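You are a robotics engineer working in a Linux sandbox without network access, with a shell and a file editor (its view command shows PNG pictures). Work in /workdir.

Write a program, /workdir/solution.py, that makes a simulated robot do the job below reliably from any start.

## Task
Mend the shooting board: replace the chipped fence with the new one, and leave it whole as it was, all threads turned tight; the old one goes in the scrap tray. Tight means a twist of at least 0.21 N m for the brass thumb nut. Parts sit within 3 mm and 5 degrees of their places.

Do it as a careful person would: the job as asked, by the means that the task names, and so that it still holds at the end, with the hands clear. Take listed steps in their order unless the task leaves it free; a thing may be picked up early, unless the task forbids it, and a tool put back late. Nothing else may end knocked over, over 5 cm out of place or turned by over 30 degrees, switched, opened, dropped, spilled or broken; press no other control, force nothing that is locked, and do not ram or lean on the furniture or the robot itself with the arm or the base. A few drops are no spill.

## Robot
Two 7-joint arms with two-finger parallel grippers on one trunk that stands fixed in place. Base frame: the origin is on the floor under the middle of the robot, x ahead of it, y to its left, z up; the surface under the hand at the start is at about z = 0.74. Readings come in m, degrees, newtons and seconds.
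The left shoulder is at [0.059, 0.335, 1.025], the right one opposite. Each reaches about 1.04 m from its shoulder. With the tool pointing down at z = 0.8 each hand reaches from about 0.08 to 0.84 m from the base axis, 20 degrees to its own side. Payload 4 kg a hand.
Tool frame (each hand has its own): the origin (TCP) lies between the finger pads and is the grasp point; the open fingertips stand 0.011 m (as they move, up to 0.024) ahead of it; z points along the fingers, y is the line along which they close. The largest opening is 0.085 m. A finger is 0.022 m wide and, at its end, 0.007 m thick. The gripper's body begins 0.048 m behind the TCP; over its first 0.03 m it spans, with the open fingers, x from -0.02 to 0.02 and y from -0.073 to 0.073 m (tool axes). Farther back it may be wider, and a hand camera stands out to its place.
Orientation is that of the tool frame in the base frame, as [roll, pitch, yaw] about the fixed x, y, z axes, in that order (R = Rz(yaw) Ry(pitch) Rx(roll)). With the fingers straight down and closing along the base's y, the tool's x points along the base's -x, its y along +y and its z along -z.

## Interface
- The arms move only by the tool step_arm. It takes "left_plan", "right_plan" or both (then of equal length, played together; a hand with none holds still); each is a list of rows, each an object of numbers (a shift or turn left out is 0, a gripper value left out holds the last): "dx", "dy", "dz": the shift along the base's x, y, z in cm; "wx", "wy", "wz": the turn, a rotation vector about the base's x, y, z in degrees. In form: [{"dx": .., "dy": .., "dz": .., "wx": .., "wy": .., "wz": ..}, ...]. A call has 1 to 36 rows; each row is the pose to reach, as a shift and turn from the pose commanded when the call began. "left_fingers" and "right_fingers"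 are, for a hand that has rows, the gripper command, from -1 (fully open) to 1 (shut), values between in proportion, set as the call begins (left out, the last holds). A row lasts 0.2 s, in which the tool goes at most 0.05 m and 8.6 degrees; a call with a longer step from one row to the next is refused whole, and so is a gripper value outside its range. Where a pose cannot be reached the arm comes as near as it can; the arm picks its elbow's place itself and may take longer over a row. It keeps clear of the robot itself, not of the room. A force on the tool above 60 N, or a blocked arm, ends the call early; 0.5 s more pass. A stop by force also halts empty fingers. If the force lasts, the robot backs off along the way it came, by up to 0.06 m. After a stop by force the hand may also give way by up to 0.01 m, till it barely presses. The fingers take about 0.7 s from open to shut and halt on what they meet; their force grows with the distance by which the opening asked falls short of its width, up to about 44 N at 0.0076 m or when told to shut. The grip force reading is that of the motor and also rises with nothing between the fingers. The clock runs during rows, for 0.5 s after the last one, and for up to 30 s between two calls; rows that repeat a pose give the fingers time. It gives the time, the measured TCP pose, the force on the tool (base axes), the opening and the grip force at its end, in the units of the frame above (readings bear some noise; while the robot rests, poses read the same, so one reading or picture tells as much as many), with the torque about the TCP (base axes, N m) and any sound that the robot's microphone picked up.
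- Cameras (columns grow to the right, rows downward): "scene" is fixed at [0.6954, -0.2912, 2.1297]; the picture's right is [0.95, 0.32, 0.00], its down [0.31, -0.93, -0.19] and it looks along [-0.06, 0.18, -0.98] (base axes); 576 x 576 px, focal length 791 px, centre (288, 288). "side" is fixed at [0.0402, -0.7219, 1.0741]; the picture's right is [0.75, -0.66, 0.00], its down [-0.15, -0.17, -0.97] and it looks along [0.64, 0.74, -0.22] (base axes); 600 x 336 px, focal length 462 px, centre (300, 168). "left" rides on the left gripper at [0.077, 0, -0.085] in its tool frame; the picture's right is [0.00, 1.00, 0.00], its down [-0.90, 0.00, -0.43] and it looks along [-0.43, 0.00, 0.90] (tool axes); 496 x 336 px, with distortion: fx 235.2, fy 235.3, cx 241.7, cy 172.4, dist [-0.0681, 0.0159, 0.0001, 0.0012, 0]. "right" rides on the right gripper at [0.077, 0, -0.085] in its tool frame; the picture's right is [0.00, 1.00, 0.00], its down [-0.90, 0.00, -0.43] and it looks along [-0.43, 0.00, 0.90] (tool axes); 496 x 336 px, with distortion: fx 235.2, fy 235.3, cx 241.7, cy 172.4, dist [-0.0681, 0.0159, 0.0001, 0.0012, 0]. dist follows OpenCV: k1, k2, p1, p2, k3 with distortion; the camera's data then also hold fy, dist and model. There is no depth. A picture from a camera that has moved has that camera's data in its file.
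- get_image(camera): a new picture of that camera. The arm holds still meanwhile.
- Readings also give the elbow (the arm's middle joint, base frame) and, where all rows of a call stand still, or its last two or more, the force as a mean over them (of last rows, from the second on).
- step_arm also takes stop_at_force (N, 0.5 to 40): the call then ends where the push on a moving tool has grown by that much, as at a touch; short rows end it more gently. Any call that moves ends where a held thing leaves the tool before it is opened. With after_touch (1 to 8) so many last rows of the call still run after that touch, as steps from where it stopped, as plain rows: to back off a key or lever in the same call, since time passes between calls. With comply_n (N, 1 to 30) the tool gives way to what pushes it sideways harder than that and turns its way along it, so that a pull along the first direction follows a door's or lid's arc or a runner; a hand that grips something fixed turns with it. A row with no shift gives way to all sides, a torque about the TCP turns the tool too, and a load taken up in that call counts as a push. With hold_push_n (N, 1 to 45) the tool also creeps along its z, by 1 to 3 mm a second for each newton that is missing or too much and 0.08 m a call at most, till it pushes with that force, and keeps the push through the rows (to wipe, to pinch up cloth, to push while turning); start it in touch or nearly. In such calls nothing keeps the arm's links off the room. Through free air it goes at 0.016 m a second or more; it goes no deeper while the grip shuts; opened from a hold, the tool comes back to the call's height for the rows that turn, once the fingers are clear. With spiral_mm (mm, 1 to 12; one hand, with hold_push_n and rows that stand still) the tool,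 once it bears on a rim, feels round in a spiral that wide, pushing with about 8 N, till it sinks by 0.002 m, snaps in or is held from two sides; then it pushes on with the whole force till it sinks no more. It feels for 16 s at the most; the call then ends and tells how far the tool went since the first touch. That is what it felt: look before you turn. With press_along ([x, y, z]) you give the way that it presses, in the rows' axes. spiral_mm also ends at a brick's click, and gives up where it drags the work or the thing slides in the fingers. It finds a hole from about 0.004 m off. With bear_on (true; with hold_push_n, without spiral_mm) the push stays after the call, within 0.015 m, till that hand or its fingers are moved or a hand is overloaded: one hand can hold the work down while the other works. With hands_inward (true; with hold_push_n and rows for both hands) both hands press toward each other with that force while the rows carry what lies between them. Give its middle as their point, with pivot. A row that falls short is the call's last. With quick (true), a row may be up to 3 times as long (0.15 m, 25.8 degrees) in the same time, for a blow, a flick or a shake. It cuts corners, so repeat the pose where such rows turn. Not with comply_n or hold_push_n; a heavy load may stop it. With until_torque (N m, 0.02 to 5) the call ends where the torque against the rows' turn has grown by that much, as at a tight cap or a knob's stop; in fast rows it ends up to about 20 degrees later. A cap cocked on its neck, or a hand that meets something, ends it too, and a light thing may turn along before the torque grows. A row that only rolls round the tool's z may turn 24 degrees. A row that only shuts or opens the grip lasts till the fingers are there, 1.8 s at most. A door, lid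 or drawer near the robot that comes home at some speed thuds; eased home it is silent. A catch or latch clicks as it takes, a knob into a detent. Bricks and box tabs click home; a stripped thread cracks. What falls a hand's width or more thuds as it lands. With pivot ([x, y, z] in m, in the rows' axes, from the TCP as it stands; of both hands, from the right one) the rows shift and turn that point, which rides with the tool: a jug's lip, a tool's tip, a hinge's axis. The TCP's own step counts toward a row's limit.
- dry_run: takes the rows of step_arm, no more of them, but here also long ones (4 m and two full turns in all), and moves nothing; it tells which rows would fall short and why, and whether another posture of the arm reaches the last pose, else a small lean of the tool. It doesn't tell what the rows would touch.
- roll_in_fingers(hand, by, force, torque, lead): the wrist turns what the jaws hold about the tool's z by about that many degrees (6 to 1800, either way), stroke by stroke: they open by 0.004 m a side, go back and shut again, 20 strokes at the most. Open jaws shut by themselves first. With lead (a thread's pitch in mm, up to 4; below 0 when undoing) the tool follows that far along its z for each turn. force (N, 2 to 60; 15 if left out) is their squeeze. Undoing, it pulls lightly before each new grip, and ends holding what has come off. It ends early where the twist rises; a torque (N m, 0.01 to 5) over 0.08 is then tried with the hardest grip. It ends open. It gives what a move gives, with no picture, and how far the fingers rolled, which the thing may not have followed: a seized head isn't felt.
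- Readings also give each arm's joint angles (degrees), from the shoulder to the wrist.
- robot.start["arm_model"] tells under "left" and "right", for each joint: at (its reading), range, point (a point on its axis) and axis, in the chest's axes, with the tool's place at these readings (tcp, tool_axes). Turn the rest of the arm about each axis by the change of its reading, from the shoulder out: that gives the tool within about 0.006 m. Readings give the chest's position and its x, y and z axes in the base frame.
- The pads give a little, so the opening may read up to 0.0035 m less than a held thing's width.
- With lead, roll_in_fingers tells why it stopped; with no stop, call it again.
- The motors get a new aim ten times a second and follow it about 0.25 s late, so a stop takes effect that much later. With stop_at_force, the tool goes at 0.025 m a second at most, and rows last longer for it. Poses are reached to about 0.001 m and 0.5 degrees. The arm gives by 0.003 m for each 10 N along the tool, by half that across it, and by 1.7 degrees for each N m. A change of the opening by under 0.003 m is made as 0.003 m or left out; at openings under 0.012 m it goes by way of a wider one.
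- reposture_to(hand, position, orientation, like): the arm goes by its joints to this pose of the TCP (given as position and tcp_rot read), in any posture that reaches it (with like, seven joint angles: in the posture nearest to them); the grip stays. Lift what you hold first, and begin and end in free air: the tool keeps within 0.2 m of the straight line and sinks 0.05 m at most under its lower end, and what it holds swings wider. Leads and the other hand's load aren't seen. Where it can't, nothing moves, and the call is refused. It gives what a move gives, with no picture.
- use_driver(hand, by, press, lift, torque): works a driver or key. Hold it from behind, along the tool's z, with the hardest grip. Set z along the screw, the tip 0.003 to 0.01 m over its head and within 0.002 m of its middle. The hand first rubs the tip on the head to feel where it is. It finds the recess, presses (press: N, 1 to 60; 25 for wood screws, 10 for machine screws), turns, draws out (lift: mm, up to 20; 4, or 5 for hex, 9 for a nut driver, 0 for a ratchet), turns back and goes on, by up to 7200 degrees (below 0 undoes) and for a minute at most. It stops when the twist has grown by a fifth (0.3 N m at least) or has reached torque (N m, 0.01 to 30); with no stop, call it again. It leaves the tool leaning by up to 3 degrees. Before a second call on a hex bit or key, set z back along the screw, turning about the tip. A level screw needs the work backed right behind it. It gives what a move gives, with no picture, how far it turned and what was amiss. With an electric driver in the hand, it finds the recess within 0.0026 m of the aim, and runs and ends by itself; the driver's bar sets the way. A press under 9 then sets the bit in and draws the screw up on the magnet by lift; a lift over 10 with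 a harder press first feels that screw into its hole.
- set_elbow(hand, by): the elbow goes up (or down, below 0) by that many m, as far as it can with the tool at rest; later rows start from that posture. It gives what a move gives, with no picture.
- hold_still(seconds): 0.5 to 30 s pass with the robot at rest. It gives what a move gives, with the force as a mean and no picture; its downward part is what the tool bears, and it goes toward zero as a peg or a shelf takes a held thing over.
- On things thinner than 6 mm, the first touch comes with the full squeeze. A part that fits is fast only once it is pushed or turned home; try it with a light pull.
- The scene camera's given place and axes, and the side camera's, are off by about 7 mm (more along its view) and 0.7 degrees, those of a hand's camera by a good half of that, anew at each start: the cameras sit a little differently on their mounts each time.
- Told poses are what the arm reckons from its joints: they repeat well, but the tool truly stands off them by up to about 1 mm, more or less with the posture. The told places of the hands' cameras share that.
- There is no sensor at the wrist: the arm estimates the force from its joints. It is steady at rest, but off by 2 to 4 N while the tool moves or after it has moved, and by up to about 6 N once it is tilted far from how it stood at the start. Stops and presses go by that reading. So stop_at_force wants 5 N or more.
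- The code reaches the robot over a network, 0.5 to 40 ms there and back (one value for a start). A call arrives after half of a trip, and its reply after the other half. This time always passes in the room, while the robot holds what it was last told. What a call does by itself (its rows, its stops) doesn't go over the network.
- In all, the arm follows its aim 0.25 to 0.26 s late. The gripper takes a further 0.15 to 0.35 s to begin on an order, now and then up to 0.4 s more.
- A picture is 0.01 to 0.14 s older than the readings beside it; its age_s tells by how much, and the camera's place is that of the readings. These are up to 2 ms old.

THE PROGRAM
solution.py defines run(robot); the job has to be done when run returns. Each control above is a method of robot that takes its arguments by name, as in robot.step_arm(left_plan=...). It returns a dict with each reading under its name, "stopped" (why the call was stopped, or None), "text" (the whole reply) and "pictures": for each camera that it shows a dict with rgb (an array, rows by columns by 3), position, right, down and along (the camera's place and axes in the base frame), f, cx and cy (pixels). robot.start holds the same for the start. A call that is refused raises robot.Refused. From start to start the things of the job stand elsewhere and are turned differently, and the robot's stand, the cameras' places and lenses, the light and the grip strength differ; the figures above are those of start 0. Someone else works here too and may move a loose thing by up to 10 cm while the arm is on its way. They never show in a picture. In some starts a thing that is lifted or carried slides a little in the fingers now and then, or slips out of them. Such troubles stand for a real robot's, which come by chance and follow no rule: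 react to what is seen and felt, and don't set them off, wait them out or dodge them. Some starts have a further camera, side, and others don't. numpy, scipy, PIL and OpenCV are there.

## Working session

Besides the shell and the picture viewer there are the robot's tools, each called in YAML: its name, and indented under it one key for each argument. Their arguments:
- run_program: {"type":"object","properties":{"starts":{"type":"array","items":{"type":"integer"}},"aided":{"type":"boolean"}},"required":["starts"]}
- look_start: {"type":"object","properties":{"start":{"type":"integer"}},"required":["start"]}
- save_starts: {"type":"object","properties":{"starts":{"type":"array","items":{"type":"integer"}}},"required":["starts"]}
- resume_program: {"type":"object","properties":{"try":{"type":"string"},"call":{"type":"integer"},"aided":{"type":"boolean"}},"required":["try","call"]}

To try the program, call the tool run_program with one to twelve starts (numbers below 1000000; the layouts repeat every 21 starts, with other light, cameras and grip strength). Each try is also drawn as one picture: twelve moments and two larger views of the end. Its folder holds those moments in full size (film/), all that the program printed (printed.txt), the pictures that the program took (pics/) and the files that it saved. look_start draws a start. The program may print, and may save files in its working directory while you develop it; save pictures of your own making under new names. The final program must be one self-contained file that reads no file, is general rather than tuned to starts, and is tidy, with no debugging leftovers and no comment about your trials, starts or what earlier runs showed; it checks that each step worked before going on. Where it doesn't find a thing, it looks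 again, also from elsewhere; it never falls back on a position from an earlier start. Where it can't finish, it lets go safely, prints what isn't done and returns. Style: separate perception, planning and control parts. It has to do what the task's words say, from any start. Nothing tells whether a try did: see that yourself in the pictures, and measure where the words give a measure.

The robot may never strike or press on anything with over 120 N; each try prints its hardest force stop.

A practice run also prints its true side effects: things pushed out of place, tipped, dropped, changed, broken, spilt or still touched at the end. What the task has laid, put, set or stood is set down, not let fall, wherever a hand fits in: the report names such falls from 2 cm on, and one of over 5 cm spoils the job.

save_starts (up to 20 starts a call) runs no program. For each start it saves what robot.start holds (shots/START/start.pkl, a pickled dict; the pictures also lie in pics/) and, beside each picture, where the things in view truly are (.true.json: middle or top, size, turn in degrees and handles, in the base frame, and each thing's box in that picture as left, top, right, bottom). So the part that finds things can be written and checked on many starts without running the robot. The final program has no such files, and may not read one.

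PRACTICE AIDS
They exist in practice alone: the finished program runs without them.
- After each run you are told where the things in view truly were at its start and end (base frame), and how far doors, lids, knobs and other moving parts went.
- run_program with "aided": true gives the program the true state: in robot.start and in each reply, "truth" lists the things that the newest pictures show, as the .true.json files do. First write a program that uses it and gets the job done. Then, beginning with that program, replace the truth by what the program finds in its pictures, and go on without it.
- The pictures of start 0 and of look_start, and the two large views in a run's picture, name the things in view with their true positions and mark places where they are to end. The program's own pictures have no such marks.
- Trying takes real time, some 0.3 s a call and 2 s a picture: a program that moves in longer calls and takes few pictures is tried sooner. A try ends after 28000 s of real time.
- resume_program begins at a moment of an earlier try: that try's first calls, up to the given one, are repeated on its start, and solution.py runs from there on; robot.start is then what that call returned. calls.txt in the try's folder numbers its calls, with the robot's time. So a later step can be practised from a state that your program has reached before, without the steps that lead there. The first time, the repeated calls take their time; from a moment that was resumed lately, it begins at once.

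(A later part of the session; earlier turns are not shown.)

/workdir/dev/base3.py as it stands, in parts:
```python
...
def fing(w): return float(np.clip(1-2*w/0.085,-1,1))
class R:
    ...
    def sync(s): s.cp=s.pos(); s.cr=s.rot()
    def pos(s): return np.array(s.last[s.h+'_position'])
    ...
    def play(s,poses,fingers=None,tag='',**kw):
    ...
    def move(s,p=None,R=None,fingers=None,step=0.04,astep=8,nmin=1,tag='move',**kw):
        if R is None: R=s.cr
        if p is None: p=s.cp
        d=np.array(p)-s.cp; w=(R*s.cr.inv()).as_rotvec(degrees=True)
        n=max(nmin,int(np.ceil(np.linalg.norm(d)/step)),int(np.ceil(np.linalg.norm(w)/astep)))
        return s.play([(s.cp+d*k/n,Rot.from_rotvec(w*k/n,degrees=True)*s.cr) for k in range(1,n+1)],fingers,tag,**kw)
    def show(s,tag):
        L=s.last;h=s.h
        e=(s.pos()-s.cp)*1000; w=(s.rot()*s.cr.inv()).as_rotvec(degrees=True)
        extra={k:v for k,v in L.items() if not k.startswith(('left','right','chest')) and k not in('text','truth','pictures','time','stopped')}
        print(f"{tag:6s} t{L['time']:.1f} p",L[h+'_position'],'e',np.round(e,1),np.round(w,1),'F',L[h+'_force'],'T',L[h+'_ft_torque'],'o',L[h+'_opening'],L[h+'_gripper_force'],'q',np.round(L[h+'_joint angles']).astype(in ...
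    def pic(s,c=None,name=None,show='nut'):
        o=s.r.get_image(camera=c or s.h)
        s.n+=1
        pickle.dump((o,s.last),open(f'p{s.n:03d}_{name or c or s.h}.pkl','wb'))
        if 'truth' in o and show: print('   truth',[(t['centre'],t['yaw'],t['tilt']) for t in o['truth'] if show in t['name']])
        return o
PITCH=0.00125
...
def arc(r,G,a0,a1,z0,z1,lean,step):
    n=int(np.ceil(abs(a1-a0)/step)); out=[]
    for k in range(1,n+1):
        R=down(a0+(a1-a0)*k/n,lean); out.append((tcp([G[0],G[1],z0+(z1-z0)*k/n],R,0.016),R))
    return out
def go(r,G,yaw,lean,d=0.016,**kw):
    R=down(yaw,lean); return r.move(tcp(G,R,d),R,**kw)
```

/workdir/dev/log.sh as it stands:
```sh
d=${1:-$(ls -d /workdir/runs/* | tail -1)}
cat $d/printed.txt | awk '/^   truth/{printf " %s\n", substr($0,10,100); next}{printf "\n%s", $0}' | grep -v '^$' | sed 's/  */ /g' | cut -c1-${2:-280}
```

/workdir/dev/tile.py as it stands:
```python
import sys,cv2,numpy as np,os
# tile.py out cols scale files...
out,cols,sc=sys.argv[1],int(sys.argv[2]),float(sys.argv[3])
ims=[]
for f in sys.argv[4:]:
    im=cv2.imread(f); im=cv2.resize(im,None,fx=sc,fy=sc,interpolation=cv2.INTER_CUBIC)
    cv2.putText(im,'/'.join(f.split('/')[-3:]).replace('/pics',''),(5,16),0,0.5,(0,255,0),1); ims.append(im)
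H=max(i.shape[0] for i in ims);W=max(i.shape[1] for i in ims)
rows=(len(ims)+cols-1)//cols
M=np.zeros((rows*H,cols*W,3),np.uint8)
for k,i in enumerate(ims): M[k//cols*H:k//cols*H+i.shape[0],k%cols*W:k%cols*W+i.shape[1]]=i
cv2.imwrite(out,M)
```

```bash
cd /workdir; bash dev/log.sh "" 250 | grep -v "^back\|^move.*[0-9]\] $"; ls $(ls -d runs/* | tail -1)/pics/*.png | xargs -n1 basename | tr '\n' ' '
```

```text
elbow t203.3 p [0.6164, -0.0855, 0.8862] e [0. 0. 0.] [0. 0. 0.] F [1.1, 0.2, -1.8] T [-0.12, 0.21, 0.08] o 0.0297 32.1 q [ 40 40 23 83 -12 46 -17] 
move t205.8 p [0.4953, -0.0497, 0.7748] e [-0.6 0.3 -0.7] [-0. 0.2 -0. ] F [1.0, 0.9, -1.6] T [-0.12, 0.19, 0.0] o 0.0297 33.0 q [ 52 43 21 105 -13 22 -26] [([0.67, -0.085, 0.818], -90.0, 0), ([0.5, -0.049, 0.754], 96.0, 0)]
move t207.2 p [0.496, -0.0489, 0.7694] e [0.1 1.1 8.9] [-0. 0.2 -0. ] F [0.0, 1.2, 0.2] T [-0.3, 0.2, -0.14] o 0.0297 33.1 q [ 52 44 20 105 -13 21 -26] stopped in row 4 (right hand): the force on the tool changed by as much as was asked; the commande
open t208.3 p [0.496, -0.0489, 0.7694] e [0. 0. 0.] [0. 0. 0.] F [0.6, 1.3, 0.0] T [-0.32, 0.24, -0.14] o 0.0449 0.1 q [ 52 44 20 105 -13 21 -26] [([0.67, -0.085, 0.818], -90.0, 0), ([0.5, -0.049, 0.748], 96.0, 0)]
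move t209.2 p [0.4952, -0.0499, 0.8151] e [-0.7 0.1 -0.4] [-0. 0.2 -0. ] F [-0.5, 0.1, -1.1] T [-0.07, 0.02, -0.14] o 0.0449 0.1 q [ 53 39 23 104 -12 28 -27] [([0.67, -0.085, 0.818], -90.0, 0), ([0.5, -0.049, 0.748], 96.0, 0)]
move t210.9 p [0.4956, -0.0503, 0.8849] e [-0.3 -0.3 -0.6] [-0. 0.2 -0. ] F [0.1, 0.9, 0.7] T [-0.2, 0.07, 0.0] o 0.0449 0.1 q [ 56 32 26 100 -8 38 -28] [([0.67, -0.085, 0.818], -90.0, 0), ([0.5, -0.049, 0.748], 96.0, 0)]
move t212.5 p [0.6697, -0.086, 0.8854] e [-0.3 -1. -0.6] [0. 0. 0.1] F [-0.1, 0.5, -0.5] T [-0.05, -0.2, -0.01] o 0.0449 0.1 q [ 28 56 18 46 -15 79 -15] [([0.67, -0.085, 0.818], -90.0, 0), ([0.5, -0.049, 0.748], 96.0, 0)]
move t215.8 p [0.6696, -0.0852, 0.8851] e [-0.4 -0.2 -0.9] [-0. -0.1 -0.1] F [0.4, 0.8, 0.5] T [-0.09, 0.06, 0.0] o 0.0449 0.2 q [ 34 58 36 47 -31 82 -106] [([0.67, -0.085, 0.818], -90.0, 0), ([0.5, -0.049, 0.748], 96.0, 0)]
move t218.1 p [0.6693, -0.0855, 0.8367] e [-0.7 -0.5 -0.3] [-0. -0.1 0. ] F [-1.1, 1.6, -0.9] T [-0.25, 0.0, 0.04] o 0.0449 0.1 q [ 34 61 36 51 -32 76 -104] [([0.67, -0.085, 0.818], -90.0, 0), ([0.5, -0.049, 0.748], 96.0, 0)]
grip t219.4 p [0.67, -0.0858, 0.8368] e [ 0. -0.8 -0.2] [-0. -0.2 0. ] F [2.3, 1.6, -0.6] T [-0.34, 0.08, 0.0] o 0.0297 33.2 q [ 34 61 36 51 -32 76 -104] 
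turn t226.0 p [0.67, -0.0853, 0.8374] e [ 0. -0.3 -0.4] [ 0.2 -0. 0.3] F [3.5, 0.9, 0.5] T [0.21, 0.1, -0.19] o 0.0297 33.0 q [ 17 59 -13 50 11 72 116] [([0.67, -0.085, 0.819], 150.0, 0), ([0.5, -0.049, 0.748], 96.0, 0)]
open t226.9 p [0.6695, -0.0862, 0.8369] e [-0.5 -1.2 -0.9] [0.2 0.2 0.1] F [-1.5, 0.3, -0.3] T [-0.01, -0.13, -0.1] o 0.0403 0.0 q [ 17 59 -12 49 11 72 115] 
grip t232.6 p [0.6702, -0.0856, 0.8375] e [ 0.2 -0.6 -0.3] [ 0. -0.4 0.1] F [1.4, 0.9, 0.3] T [-0.22, -0.13, -0.02] o 0.0297 32.7 q [ 40 65 54 52 -47 81 -98] 
turn t239.2 p [0.6703, -0.0855, 0.8382] e [ 0.3 -0.5 -0.5] [ 0.1 -0.1 0. ] F [2.4, 1.2, 0.0] T [-0.05, -0.05, -0.16] o 0.0297 32.5 q [ 25 58 9 50 -8 72 124] [([0.67, -0.085, 0.82], 30.0, 0), ([0.5, -0.049, 0.748], 96.0, 0)]
open t240.3 p [0.6696, -0.0853, 0.8384] e [-0.4 -0.3 -0.3] [ 0.1 -0.1 0. ] F [-1.5, 0.5, 0.3] T [-0.16, -0.33, -0.17] o 0.0403 0.0 q [ 25 58 9 50 -8 72 124] 
grip t246.3 p [0.6702, -0.0858, 0.8384] e [ 0.2 -0.8 -0.3] [-0.1 -0.2 -0.1] F [1.3, 1.2, 0.8] T [0.04, -0.15, -0.05] o 0.0297 33.2 q [ 42 67 61 52 -54 84 -96] 
turn t252.8 p [0.6698, -0.0853, 0.8386] e [-0.2 -0.3 -0.9] [ 0.1 -0.2 0.2] F [3.6, 2.1, -0.6] T [-0.15, 0.12, -0.2] o 0.0297 32.6 q [ 29 59 20 51 -18 73 130] [([0.67, -0.085, 0.821], -89.0, 0), ([0.5, -0.049, 0.748], 96.0, 0)]
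open t253.9 p [0.6699, -0.0857, 0.8388] e [-0.1 -0.7 -0.7] [-0.1 0.1 -0.1] F [0.4, 0.2, -0.3] T [0.03, 0.14, -0.11] o 0.0403 0.2 q [ 29 59 20 50 -18 73 129] 
grip t259.8 p [0.67, -0.086, 0.8387] e [ 0. -1. -0.8] [-0.1 -0.4 -0.3] F [1.5, 1.0, -0.7] T [-0.05, 0.09, -0.02] o 0.0297 33.4 q [ 42 67 62 52 -55 84 -96] 
turn t266.4 p [0.6698, -0.0852, 0.8393] e [-0.2 -0.2 -1. ] [ 0.2 0.2 -0.1] F [2.0, 1.0, 0.3] T [0.07, -0.14, -0.03] o 0.029 33.0 q [ 30 59 23 50 -20 74 130] [([0.67, -0.085, 0.822], 153.0, 0), ([0.5, -0.049, 0.748], 96.0, 0)]
open t267.5 p [0.6699, -0.0851, 0.8403] e [-0.1 -0.1 -0. ] [ 0.2 0.2 -0.1] F [0.0, 1.1, 0.2] T [-0.21, -0.04, 0.02] o 0.0403 0.0 q [ 30 59 23 50 -20 74 130] 
grip t273.3 p [0.6703, -0.0862, 0.8397] e [ 0.3 -1.2 -0.6] [-0.1 -0.2 -0.1] F [2.8, 1.5, -0.8] T [-0.19, -0.01, -0.1] o 0.029 32.5 q [ 42 68 64 51 -57 85 -95] 
turn t279.9 p [0.6699, -0.0852, 0.8404] e [-0.1 -0.2 -0.8] [ 0. -0.1 -0.1] F [0.3, -0.3, 0.7] T [0.18, -0.2, -0.15] o 0.029 32.4 q [ 31 59 25 50 -22 74 131] [([0.67, -0.085, 0.823], 34.0, 0), ([0.5, -0.049, 0.748], 96.0, 0)]
open t281.0 p [0.6698, -0.0852, 0.8404] e [-0.2 -0.2 -0.8] [-0.1 -0.1 -0.1] F [-0.5, -0.2, 0.1] T [0.08, -0.28, -0.06] o 0.0399 0.0 q [ 31 59 25 50 -22 74 131] 
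grip t286.9 p [0.6701, -0.086, 0.8408] e [ 0.1 -1. -0.4] [-0.2 -0.4 -0.1] F [1.7, 1.1, -0.8] T [0.07, -0.1, -0.15] o 0.029 32.7 q [ 42 68 65 52 -57 86 -95] 
turn t293.5 p [0.67, -0.0853, 0.8415] e [ 0. -0.3 -0.5] [-0.1 0.1 0. ] F [1.7, -0.5, -0.2] T [-0.05, -0.02, -0.08] o 0.029 32.8 q [ 31 59 26 50 -23 75 132] [([0.67, -0.085, 0.823], -85.0, 0), ([0.5, -0.049, 0.748], 96.0, 0)]
open t294.6 p [0.6699, -0.0853, 0.8415] e [-0.1 -0.3 -0.5] [-0.1 0.1 0. ] F [0.4, 0.0, 0.0] T [0.03, -0.07, -0.15] o 0.0399 0.1 q [ 31 59 26 50 -23 75 132] 
grip t300.5 p [0.6702, -0.0861, 0.8413] e [ 0.2 -1.1 -0.7] [-0.1 -0.1 -0.1] F [2.5, 1.8, 0.3] T [-0.41, -0.11, -0.1] o 0.029 32.9 q [ 42 68 66 51 -58 86 -95] 
turn t307.0 p [0.6701, -0.0853, 0.842] e [ 0.1 -0.3 -0.8] [ 0. -0.1 0. ] F [1.2, 2.9, 0.9] T [0.03, -0.32, -0.1] o 0.029 32.8 q [ 33 60 30 50 -27 75 133] [([0.67, -0.085, 0.824], 155.0, 0), ([0.5, -0.049, 0.748], 96.0, 0)]
open t308.2 p [0.6701, -0.0853, 0.8421] e [ 0.1 -0.3 -0.7] [ 0. -0.1 0. ] F [0.5, 1.4, 0.5] T [-0.04, 0.13, 0.04] o 0.0399 0.1 q [ 33 60 30 51 -27 75 133] 
grip t313.9 p [0.6702, -0.0861, 0.8421] e [ 0.2 -1.1 -0.7] [-0.2 -0.4 -0.1] F [2.4, 0.4, -0.8] T [-0.05, 0.02, -0.11] o 0.029 33.2 q [ 43 68 68 52 -59 87 -94] 
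turn t320.4 p [0.6699, -0.0853, 0.8427] e [-0.1 -0.3 -1. ] [ 0. -0.1 0.3] F [3.4, 1.5, 0.2] T [-0.01, -0.06, 0.03] o 0.029 33.0 q [ 33 60 32 50 -28 76 134] [([0.67, -0.085, 0.825], 36.0, 0), ([0.5, -0.049, 0.748], 96.0, 0)]
open t321.6 p [0.6694, -0.0854, 0.8433] e [-0.6 -0.4 -0.4] [-0. 0. -0.1] F [0.0, -0.2, 0.7] T [0.02, 0.11, 0.09] o 0.0399 0.0 q [ 33 60 32 50 -28 76 134] 
grip t327.3 p [0.6703, -0.0858, 0.8427] e [ 0.3 -0.8 -1. ] [-0.1 -0.4 0.1] F [2.7, 1.2, 0.4] T [-0.2, 0.2, 0.07] o 0.029 33.0 q [ 43 69 70 52 -62 88 -93] 
turn t333.8 p [0.6698, -0.0856, 0.8437] e [-0.2 -0.6 -0.8] [-0. 0.1 0. ] F [0.4, 1.5, 0.1] T [-0.02, -0.13, 0.1] o 0.029 33.1 q [ 34 60 34 50 -30 77 135] [([0.67, -0.085, 0.826], -84.0, 0), ([0.5, -0.049, 0.748], 96.0, 0)]
open t335.0 p [0.6698, -0.0856, 0.8436] e [-0.2 -0.6 -0.9] [-0. 0.1 -0.1] F [-0.6, 0.8, -0.1] T [-0.05, -0.14, 0.09] o 0.0399 0.0 q [ 34 60 34 50 -30 77 135] 
grip t340.9 p [0.6698, -0.0855, 0.8441] e [-0.2 -0.5 -0.4] [-0. -0.3 0. ] F [1.1, 1.3, 1.3] T [-0.1, 0.12, -0.07] o 0.029 32.3 q [ 43 70 71 52 -62 88 -93] 
turn t348.2 p [0.67, -0.0857, 0.8443] e [ 0. -0.7 -1. ] [ 0. -0.1 0. ] F [1.0, -0.4, -0.3] T [-0.02, -0.02, 0.04] o 0.029 32.3 q [ 34 60 36 50 -32 77 136] [([0.67, -0.085, 0.826], 155.0, 0), ([0.5, -0.049, 0.748], 96.0, 0)]
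lift t350.1 p [0.6695, -0.0851, 0.8645] e [-0.5 -0.1 -0.8] [ 0.1 -0.1 0. ] F [-0.4, 0.7, -0.4] T [0.04, -0.16, -0.05] o 0.029 32.7 q [ 34 59 36 49 -31 79 135] [([0.669, -0.085, 0.846], 155.0, 0), ([0.5, -0.049, 0.748], 96.0, 0)]
move t356.8 p [0.5005, -0.1312, 0.8454] e [ 0.5 -1.2 -0.6] [ 0. -0.2 0.1] F [-0.6, 1.1, -0.3] T [-0.12, 0.11, -0.04] o 0.029 32.8 q [ 61 50 64 97 -50 66 18] [([0.5, -0.131, 0.827], 13.0, 0), ([0.5, -0.049, 0.748], 96.0, 0)]
move t359.2 p [0.5005, -0.1302, 0.7666] e [ 0.5 -0.2 5.6] [ 0. -0.2 0.1] F [-0.2, 0.7, -0.4] T [-0.04, -0.15, -0.02] o 0.029 32.8 q [ 58 57 58 100 -57 57 23] stopped in row 4 (right hand): the force on the tool changed by as much as was asked; the co
open t360.3 p [0.5005, -0.1302, 0.7666] e [0. 0. 0.] [-0.1 -0. -0. ] F [-0.4, 0.8, -0.5] T [-0.01, -0.2, -0.01] o 0.0452 0.0 q [ 58 57 58 100 -57 57 23] [([0.5, -0.13, 0.748], 13.0, 0), ([0.5, -0.049, 0.748], 96.0, 0)]
move t361.4 p [0.4996, -0.1304, 0.8161] e [-0.4 -0.4 0.1] [ 0.1 0.3 -0. ] F [0.7, -0.5, 0.6] T [0.01, 0.15, 0.13] o 0.0452 0.0 q [ 59 52 61 98 -51 62 19] [([0.5, -0.13, 0.748], 13.0, 0), ([0.5, -0.049, 0.748], 96.0, 0)]
move t363.1 p [0.4986, -0.1305, 0.885] e [-1.4 -0.5 -1. ] [ 0.1 0.3 -0. ] F [0.2, 0.2, -0.5] T [0.08, 0.01, -0.16] o 0.0452 0.1 q [ 62 47 66 94 -46 70 15] [([0.5, -0.13, 0.748], 13.0, 0), ([0.5, -0.049, 0.748], 96.0, 0)]
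move t364.8 p [0.6664, -0.0859, 0.8953] e [-1.4 -0.9 -0.5] [0.2 0.3 0. ] F [0.5, 0.6, 0.1] T [-0.01, -0.01, 0.03] o 0.0452 0.0 q [ 47 59 62 61 -50 76 4] [([0.5, -0.13, 0.748], 13.0, 0), ([0.5, -0.049, 0.748], 96.0, 0)]
move t366.5 p [0.7168, -0.085, 0.8765] e [-1. 0. 0.7] [ 0.2 0.2 -0.1] F [-0.1, 0.7, 0.5] T [-0.14, 0.08, -0.15] o 0.0452 0.1 q [ 40 65 61 47 -52 80 0] [([0.5, -0.13, 0.748], 13.0, 0), ([0.5, -0.049, 0.748], 96.0, 0)]
move t367.8 p [0.7166, -0.0851, 0.8232] e [-1.2 -0.1 -0.1] [ 0.2 0.3 -0.1] F [0.3, 0.4, 0.6] T [0.03, 0.06, -0.24] o 0.0452 0.1 q [ 41 68 60 51 -55 75 2] [([0.72, -0.085, 0.803], -90.0, 0)]
grip t370.4 p [0.717, -0.085, 0.8237] e [-0.8 0. 0.4] [0.2 0.2 0. ] F [0.2, 0.4, 0.2] T [0.08, -0.04, -0.24] o 0.0261 32.7 q [ 41 68 60 51 -55 75 2] [([0.72, -0.085, 0.803], -90.0, 0)]
lift t373.2 p [0.7171, -0.0853, 0.8635] e [-0.7 -0.3 0.2] [0.2 0.2 0. ] F [0.2, 1.8, -0.9] T [-0.32, 0.14, -0.18] o 0.0261 32.5 q [ 40 66 60 48 -53 79 0] [([0.72, -0.085, 0.843], -90.0, 0)]
move t374.0 p [0.7169, -0.0453, 0.8633] e [-0.9 -0.3 -0. ] [ 0.3 0.2 -0.1] F [0.4, 1.6, -1.0] T [-0.17, 0.09, -0.03] o 0.0261 33.0 q [ 40 67 59 41 -52 81 -6] [([0.72, -0.045, 0.843], -90.0, 0)]
move t376.4 p [0.4767, -0.2207, 0.8654] e [-1.1 -0.7 -0.4] [0.2 0.2 0. ] F [0.6, 2.7, -0.2] T [-0.29, 0.17, -0.04] o 0.0261 32.6 q [ 61 40 68 114 -50 51 33] [([0.48, -0.22, 0.845], -90.0, 0)]
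move t379.0 p [0.4767, -0.2202, 0.768] e [-1.1 -0.2 7.2] [ 0.2 0.3 -0.1] F [-0.6, 1.2, 0.7] T [-0.22, 0.09, 0.04] o 0.0261 32.5 q [ 52 49 54 119 -67 40 46] stopped in row 4 (right hand): the force on the tool changed by as much as was asked; the comm
open t380.4 p [0.4767, -0.2202, 0.7681] e [0. 0. 0.1] [0. 0. 0.] F [-0.4, 0.7, 0.1] T [-0.19, 0.12, -0.02] o 0.0601 0.1 q [ 52 49 54 119 -67 40 46] [([0.48, -0.22, 0.747], -90.0, 0)]
move t381.3 p [0.4777, -0.2203, 0.8259] e [-0.1 -0.3 0.1] [-0.1 -0.1 -0.1] F [-0.2, 1.0, -0.4] T [-0.09, 0.08, 0.06] o 0.0601 0.0 q [ 57 43 63 117 -56 46 37] [([0.48, -0.22, 0.747], -90.0, 0)]
move t382.2 p [0.4776, -0.22, 0.8959] e [-0.2 0. 0.1] [-0.1 -0.1 -0. ] F [0.6, 1.6, -0.1] T [-0.18, 0.15, -0.13] o 0.0601 0.1 q [ 63 37 72 112 -45 54 29] [([0.48, -0.22, 0.747], -90.0, 0)]
move t384.2 p [0.7183, -0.0858, 0.8749] e [ 0.5 -0.8 -0.9] [-0.4 0.2 -0.2] F [-0.9, 1.3, 0.4] T [-0.27, -0.03, 0.03] o 0.0601 0.1 q [ 40 65 61 46 -52 81 -1] [([0.5, -0.13, 0.748], 13.0, 0), ([0.5, -0.049, 0.748], 96.0, 0)]
move t385.8 p [0.7177, -0.0857, 0.8021] e [-0.1 -0.7 -0.7] [-0.2 0. -0. ] F [0.3, 1.7, 0.1] T [-0.16, 0.09, -0.04] o 0.0601 0.1 q [ 40 69 58 52 -54 72 2] [([0.72, -0.085, 0.784], -90.0, 0)]
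grip t387.6 p [0.7176, -0.0855, 0.8026] e [-0.2 -0.5 -0.2] [-0.1 0. -0. ] F [-0.9, 1.7, 0.0] T [-0.24, -0.07, 0.01] o 0.038 32.8 q [ 41 69 58 52 -54 72 2] [([0.72, -0.085, 0.784], -90.0, 0)]
lift t391.5 p [0.7182, -0.0851, 0.868] e [ 0.4 -0.1 0.2] [-0.2 -0.1 -0. ] F [-0.2, 0.9, -1.2] T [-0.11, -0.07, -0.02] o 0.038 32.9 q [ 40 65 60 47 -52 79 0] [([0.721, -0.085, 0.849], -90.0, 0)]
move t392.4 p [0.7182, -0.045, 0.8675] e [ 0.4 0. -0.3] [-0.1 0. -0. ] F [0.6, -0.3, -1.1] T [-0.05, -0.04, -0.12] o 0.038 32.3 q [ 40 67 59 40 -51 82 -7] [([0.721, -0.044, 0.849], -90.0, 0)]
move t394.4 p [0.468, 0.0592, 0.8664] e [ 0.2 -0.8 0.6] [-0.2 -0.2 -0.1] F [0.4, 1.3, -1.2] T [-0.15, 0.26, -0.2] o 0.038 32.7 q [ 80 55 66 85 -49 66 -9] [([0.47, 0.059, 0.848], -90.0, 0)]
move t397.2 p [0.4681, 0.0598, 0.7708] e [ 0.3 -0.2 10. ] [-0.1 -0.1 -0. ] F [-0.2, 0.3, -0.1] T [-0.23, -0.1, -0.13] o 0.038 32.6 q [ 78 62 60 89 -57 56 -5] stopped in row 6 (right hand): the force on the tool changed by as much as was asked; the co
open t398.5 p [0.4681, 0.0598, 0.7708] e [0. 0. 0.] [0. 0. 0.] F [-0.2, 0.8, -0.2] T [-0.28, -0.03, -0.14] o 0.0601 0.0 q [ 78 62 60 89 -57 56 -5] [([0.47, 0.06, 0.752], -90.0, 0)]
move t399.4 p [0.4675, 0.0594, 0.8258] e [-0.3 -0.6 -0. ] [-0.1 -0.1 -0. ] F [-0.1, 0.8, -1.1] T [-0.1, -0.03, 0.04] o 0.0601 0.1 q [ 79 57 62 87 -51 61 -8] [([0.47, 0.06, 0.752], -90.0, 0)]
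move t400.5 p [0.4676, 0.0596, 0.8964] e [-0.2 -0.4 0.6] [-0.1 -0.1 -0.1] F [0.0, 0.2, -1.7] T [-0.04, 0.08, 0.07] o 0.0601 0.1 q [ 80 52 68 83 -47 69 -11] [([0.47, 0.06, 0.752], -90.0, 0)]
move t403.4 p [0.7173, -0.0838, 0.8768] e [-0.5 1.2 1. ] [-0.1 0. -0. ] F [1.3, -0.1, 0.2] T [0.07, 0.25, 0.14] o 0.0601 0.1 q [ 40 65 60 46 -51 80 -1] [([0.5, -0.13, 0.748], 13.0, 0), ([0.5, -0.049, 0.748], 96.0, 0)]
move t404.9 p [0.7182, -0.0848, 0.8465] e [0.4 0.2 0.7] [-0.1 0. -0. ] F [-0.1, 0.8, 0.0] T [-0.26, 0.09, -0.01] o 0.0601 0.0 q [ 40 66 58 49 -52 76 0] [([0.5, -0.13, 0.748], 13.0, 0), ([0.5, -0.049, 0.748], 96.0, 0)]
move t406.2 p [0.6374, -0.0849, 0.8762] e [-0.4 0.1 0.4] [-0.1 -0.1 -0. ] F [0.0, 1.4, -1.4] T [-0.2, -0.22, -0.1] o 0.0601 0.0 q [ 52 57 62 71 -50 71 6] [([0.5, -0.13, 0.748], 13.0, 0), ([0.5, -0.049, 0.748], 96.0, 0)]
move t408.8 p [0.7429, -0.2826, 0.8766] e [-0. 1.6 0.8] [-0.1 -0.1 0.1] F [-1.3, 1.3, 0.0] T [-0.03, 0.1, -0.01] o 0.0601 0.0 q [ 26 64 62 53 -52 78 -3] [([0.5, -0.13, 0.748], 13.0, 0), ([0.5, -0.049, 0.748], 96.0, 0)]
 [([0.5, -0.13, 0.748], 13.0, 0), ([0.5, -0.049, 0.748], 96.0, 0)]
 [([0.5, -0.13, 0.748], 13.0, 0), ([0.5, -0.049, 0.748], 96.0, 0)]
147_right.png 151_right.png 155_right.png 157_right.png 159_right.png 161_right.png 163_right.png 166_right.png 169_right.png 175_right.png 181_right.png 187_right.png 193_right.png 199_right.png 205_right.png 210_right.png 216_right.png 222_right.png 224_right.png 227_right.png 231_right.png 233_right.png 235_right.png 237_right.png 239_right.png 242_right.png 244_right.png 246_right.png 248_right.png 250_right.png 254_right.png 256_right.png 258_right.png 260_right.png 262_right.png 265_right.png 267_right.png 269_right.png 271_right.png 275_right.png 277_right.png 279_right.png 281_right.png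 283_right.png 285_right.png 288_right.png 289_scene.png 290_side.png 
```

```bash
cd /workdir/runs/007_start3/pics; python3 /workdir/dev/tile.py /workdir/out/a.png 4 1 $(for i in 151 157 159 227 231 233 235 237 239 242 244 246 248 250 254 256 258 260 262 265 267 271 275 279; do echo ${i}_right.png; done); python3 /workdir/dev/tile.py /workdir/out/b.png 2 2 281_right.png 283_right.png 269_right.png 260_right.png
```

```text
(no output)
```

View /workdir/out/a.png

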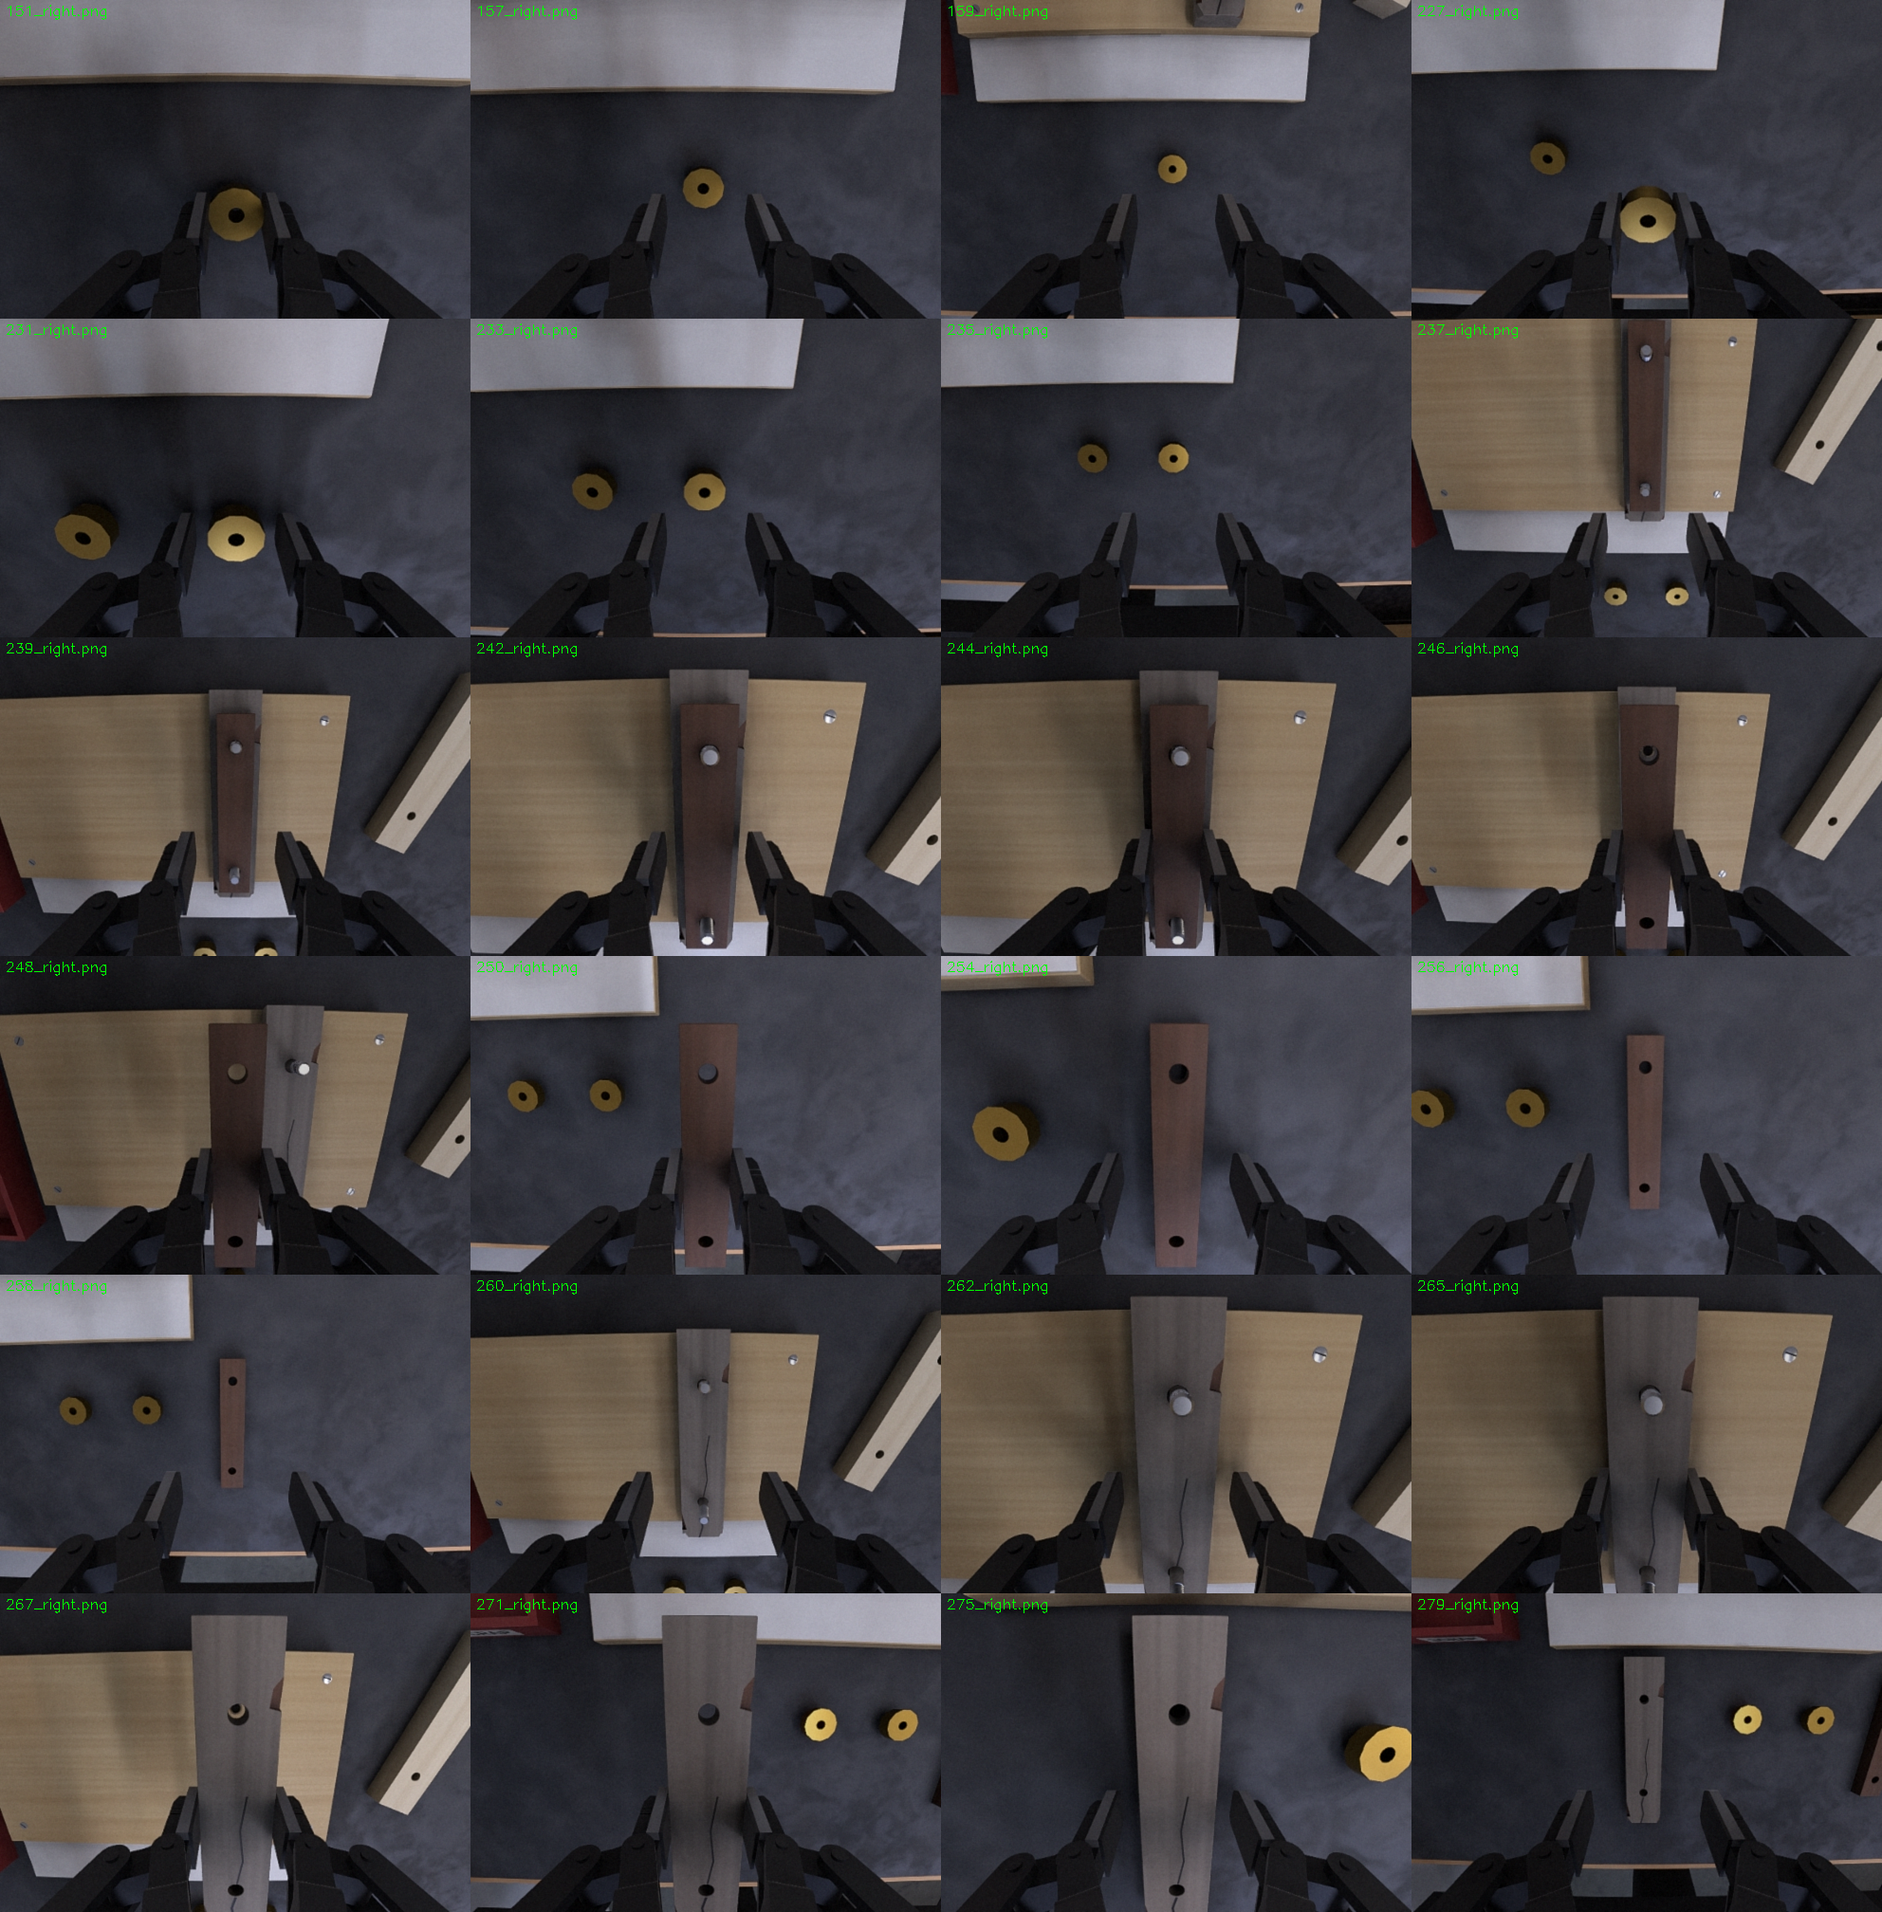

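View /workdir/out/b.png

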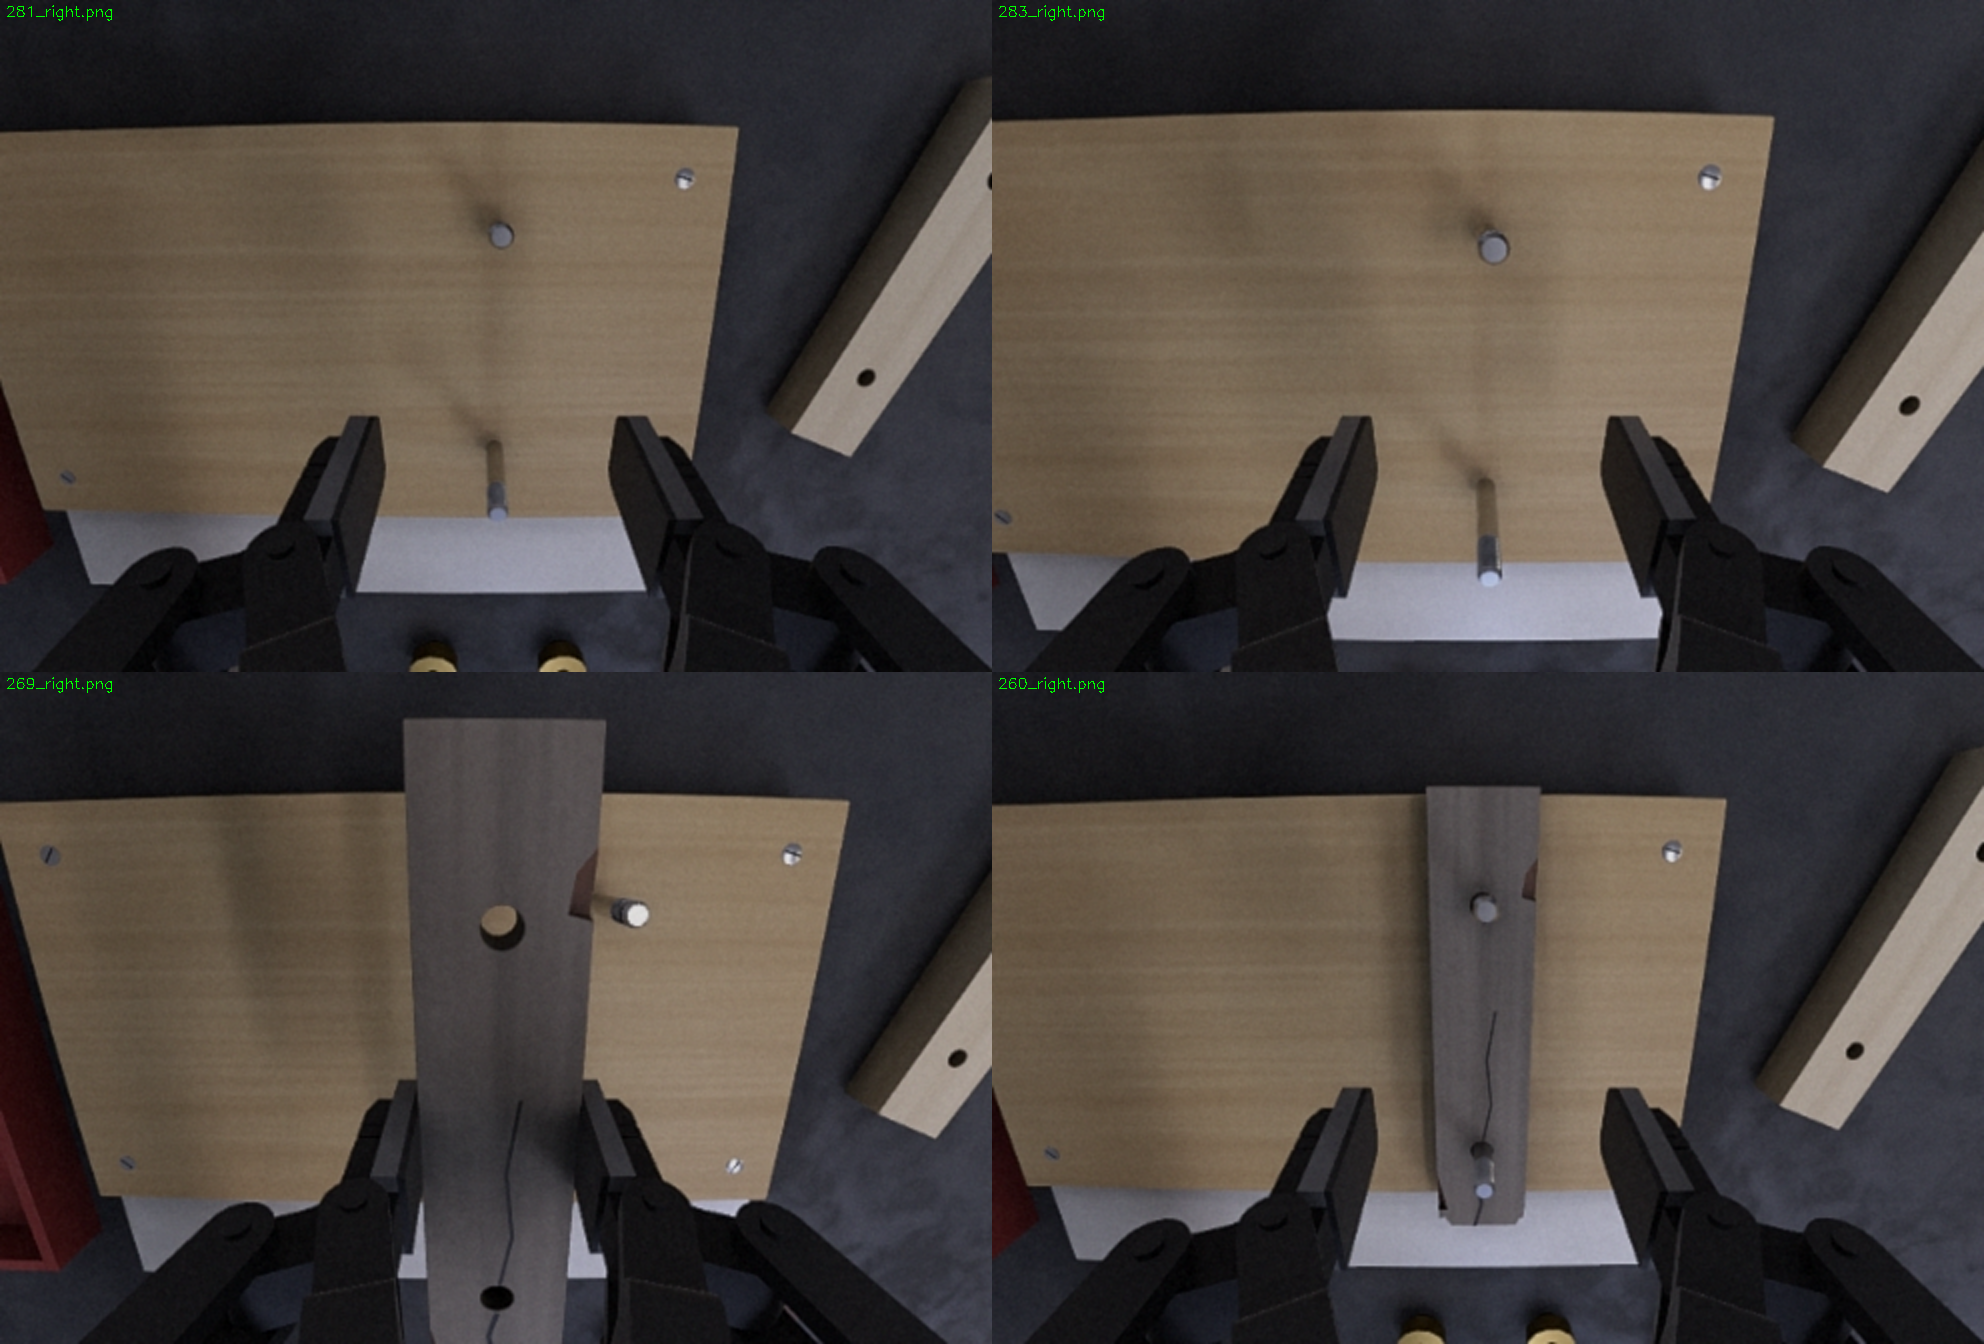

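```bash
cd /workdir; tail -3 runs/007_start3/calls.txt; sed -i "s/L\['stopped'\] or '',extra or ''/(L['stopped'] or '')[:60],{k:v for k,v in extra.items() if not k.startswith('stopped')} or ''/" dev/base3.py; cat dev/base3.py > solution.py; cat >> solution.py <<'E'
def run(robot):
    x,y=0.72,-0.085
    r=R(robot)
    r.last=robot.set_elbow(hand='right',by=0.2); r.sync(); r.show('elbow')
    go(r,[0.747,-0.285,0.80],-202,-8); r.pic(show='new')
    go(r,[0.747,-0.285,0.755],-202,-8,step=0.015); r.pic(show='new')
    r.move(fingers=1,nmin=1,tag='grip'); r.pic(show='new')
    go(r,[0.747,-0.285,0.85],-202,-8); r.pic(show='new')
    go(r,[x,y,0.85],-180,-8); r.pic(show='new')
    for dx,dy,a in [(0.003,0,0),(0.002,0,0),(0,0.002,0),(0.0012,0,0),(0,0.0012,0),(0,0,1.5),(0,0,0)]:
        print('offset',dx,dy,a)
        go(r,[x+dx,y+dy,0.843],-180+a,-8)
        go(r,[x+dx,y+dy,0.815],-180+a,-8,step=0.004,stop_at_force=8,tag='ins'); r.pic(show='new')
        r.move(r.cp*[1,1,0]+[0,0,0.859],step=0.01)
    go(r,[x,y,0.78],-180,-8,step=0.004,stop_at_force=12,tag='ins'); r.pic(show='new')
    r.move(fingers=fing(0.06),tag='open'); r.pic(show='new')
    go(r,[x,y,0.86],-180,-8); r.pic(show='new')
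    go(r,[0.48,-0.22,0.86],-180,-8)
    go(r,[0.48,-0.22,0.7525],-180,-8,step=0.02)
    r.move(fingers=1,nmin=1,tag='grip'); r.pic(show='bar')
    go(r,[0.48,-0.22,0.845],-180,-8)
    go(r,[x,y,0.845],-180,-8); r.pic(show='bar')
    go(r,[x,y,0.80],-180,-8,step=0.004,stop_at_force=10,tag='ins'); r.pic(show='bar')
    r.move(fingers=fing(0.045),tag='open'); r.pic(show='bar')
    go(r,[x,y,0.86],-180,-8); r.pic(show='bar')
    go(r,[0.5,-0.13,0.86],-180,-8)
    go(r,[0.5,-0.13,0.752],-180,-8,step=0.02)
    r.move(fingers=1,nmin=1,tag='grip'); r.pic()
    go(r,[0.5,-0.13,0.845],-180,-8)
    x-=0.05
    go(r,[x,y,0.845],-180,-8); r.pic()
    for dx,dy in [(0.003,0),(0.002,0),(0,0.002),(0.0012,0),(0,0.0012),(0,0)]:
        print('offset',dx,dy)
        go(r,[x+dx,y+dy,0.839],-180,-8)
        go(r,[x+dx,y+dy,0.82],-180,-8,step=0.003,stop_at_force=8,tag='ins'); r.pic()
        if dx or dy: r.move(r.cp*[1,1,0]+[0,0,0.855],step=0.01)
    z=r.pos()[2]-0.016*np.cos(np.radians(8))-0.001
    G=[x,y]; az=-160; H=60; lean=-8
    r.play(arc(r,G,-180,az-H,z,z,lean,8),tag='turn'); r.pic()
    for i in range(3):
        r.move(fingers=fing(0.040),tag='open'); r.pic()
        r.play(arc(r,G,az-H,az+H,z,z,lean,22),tag='back',quick=True)
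        r.move(fingers=1,nmin=1,tag='grip')
        z1=z-PITCH*2*H/360
        r.play(arc(r,G,az+H,az-H,z-0.001,z1-0.001,lean,8),tag='turn'); z=z1
        r.pic()
    r.move(r.cp+[0,0,0.01],step=0.003,stop_at_force=8,tag='lift'); r.pic()
E
```

```text
248 408.8 s get_image
249 408.8 s get_image
250 408.9 s get_image
```

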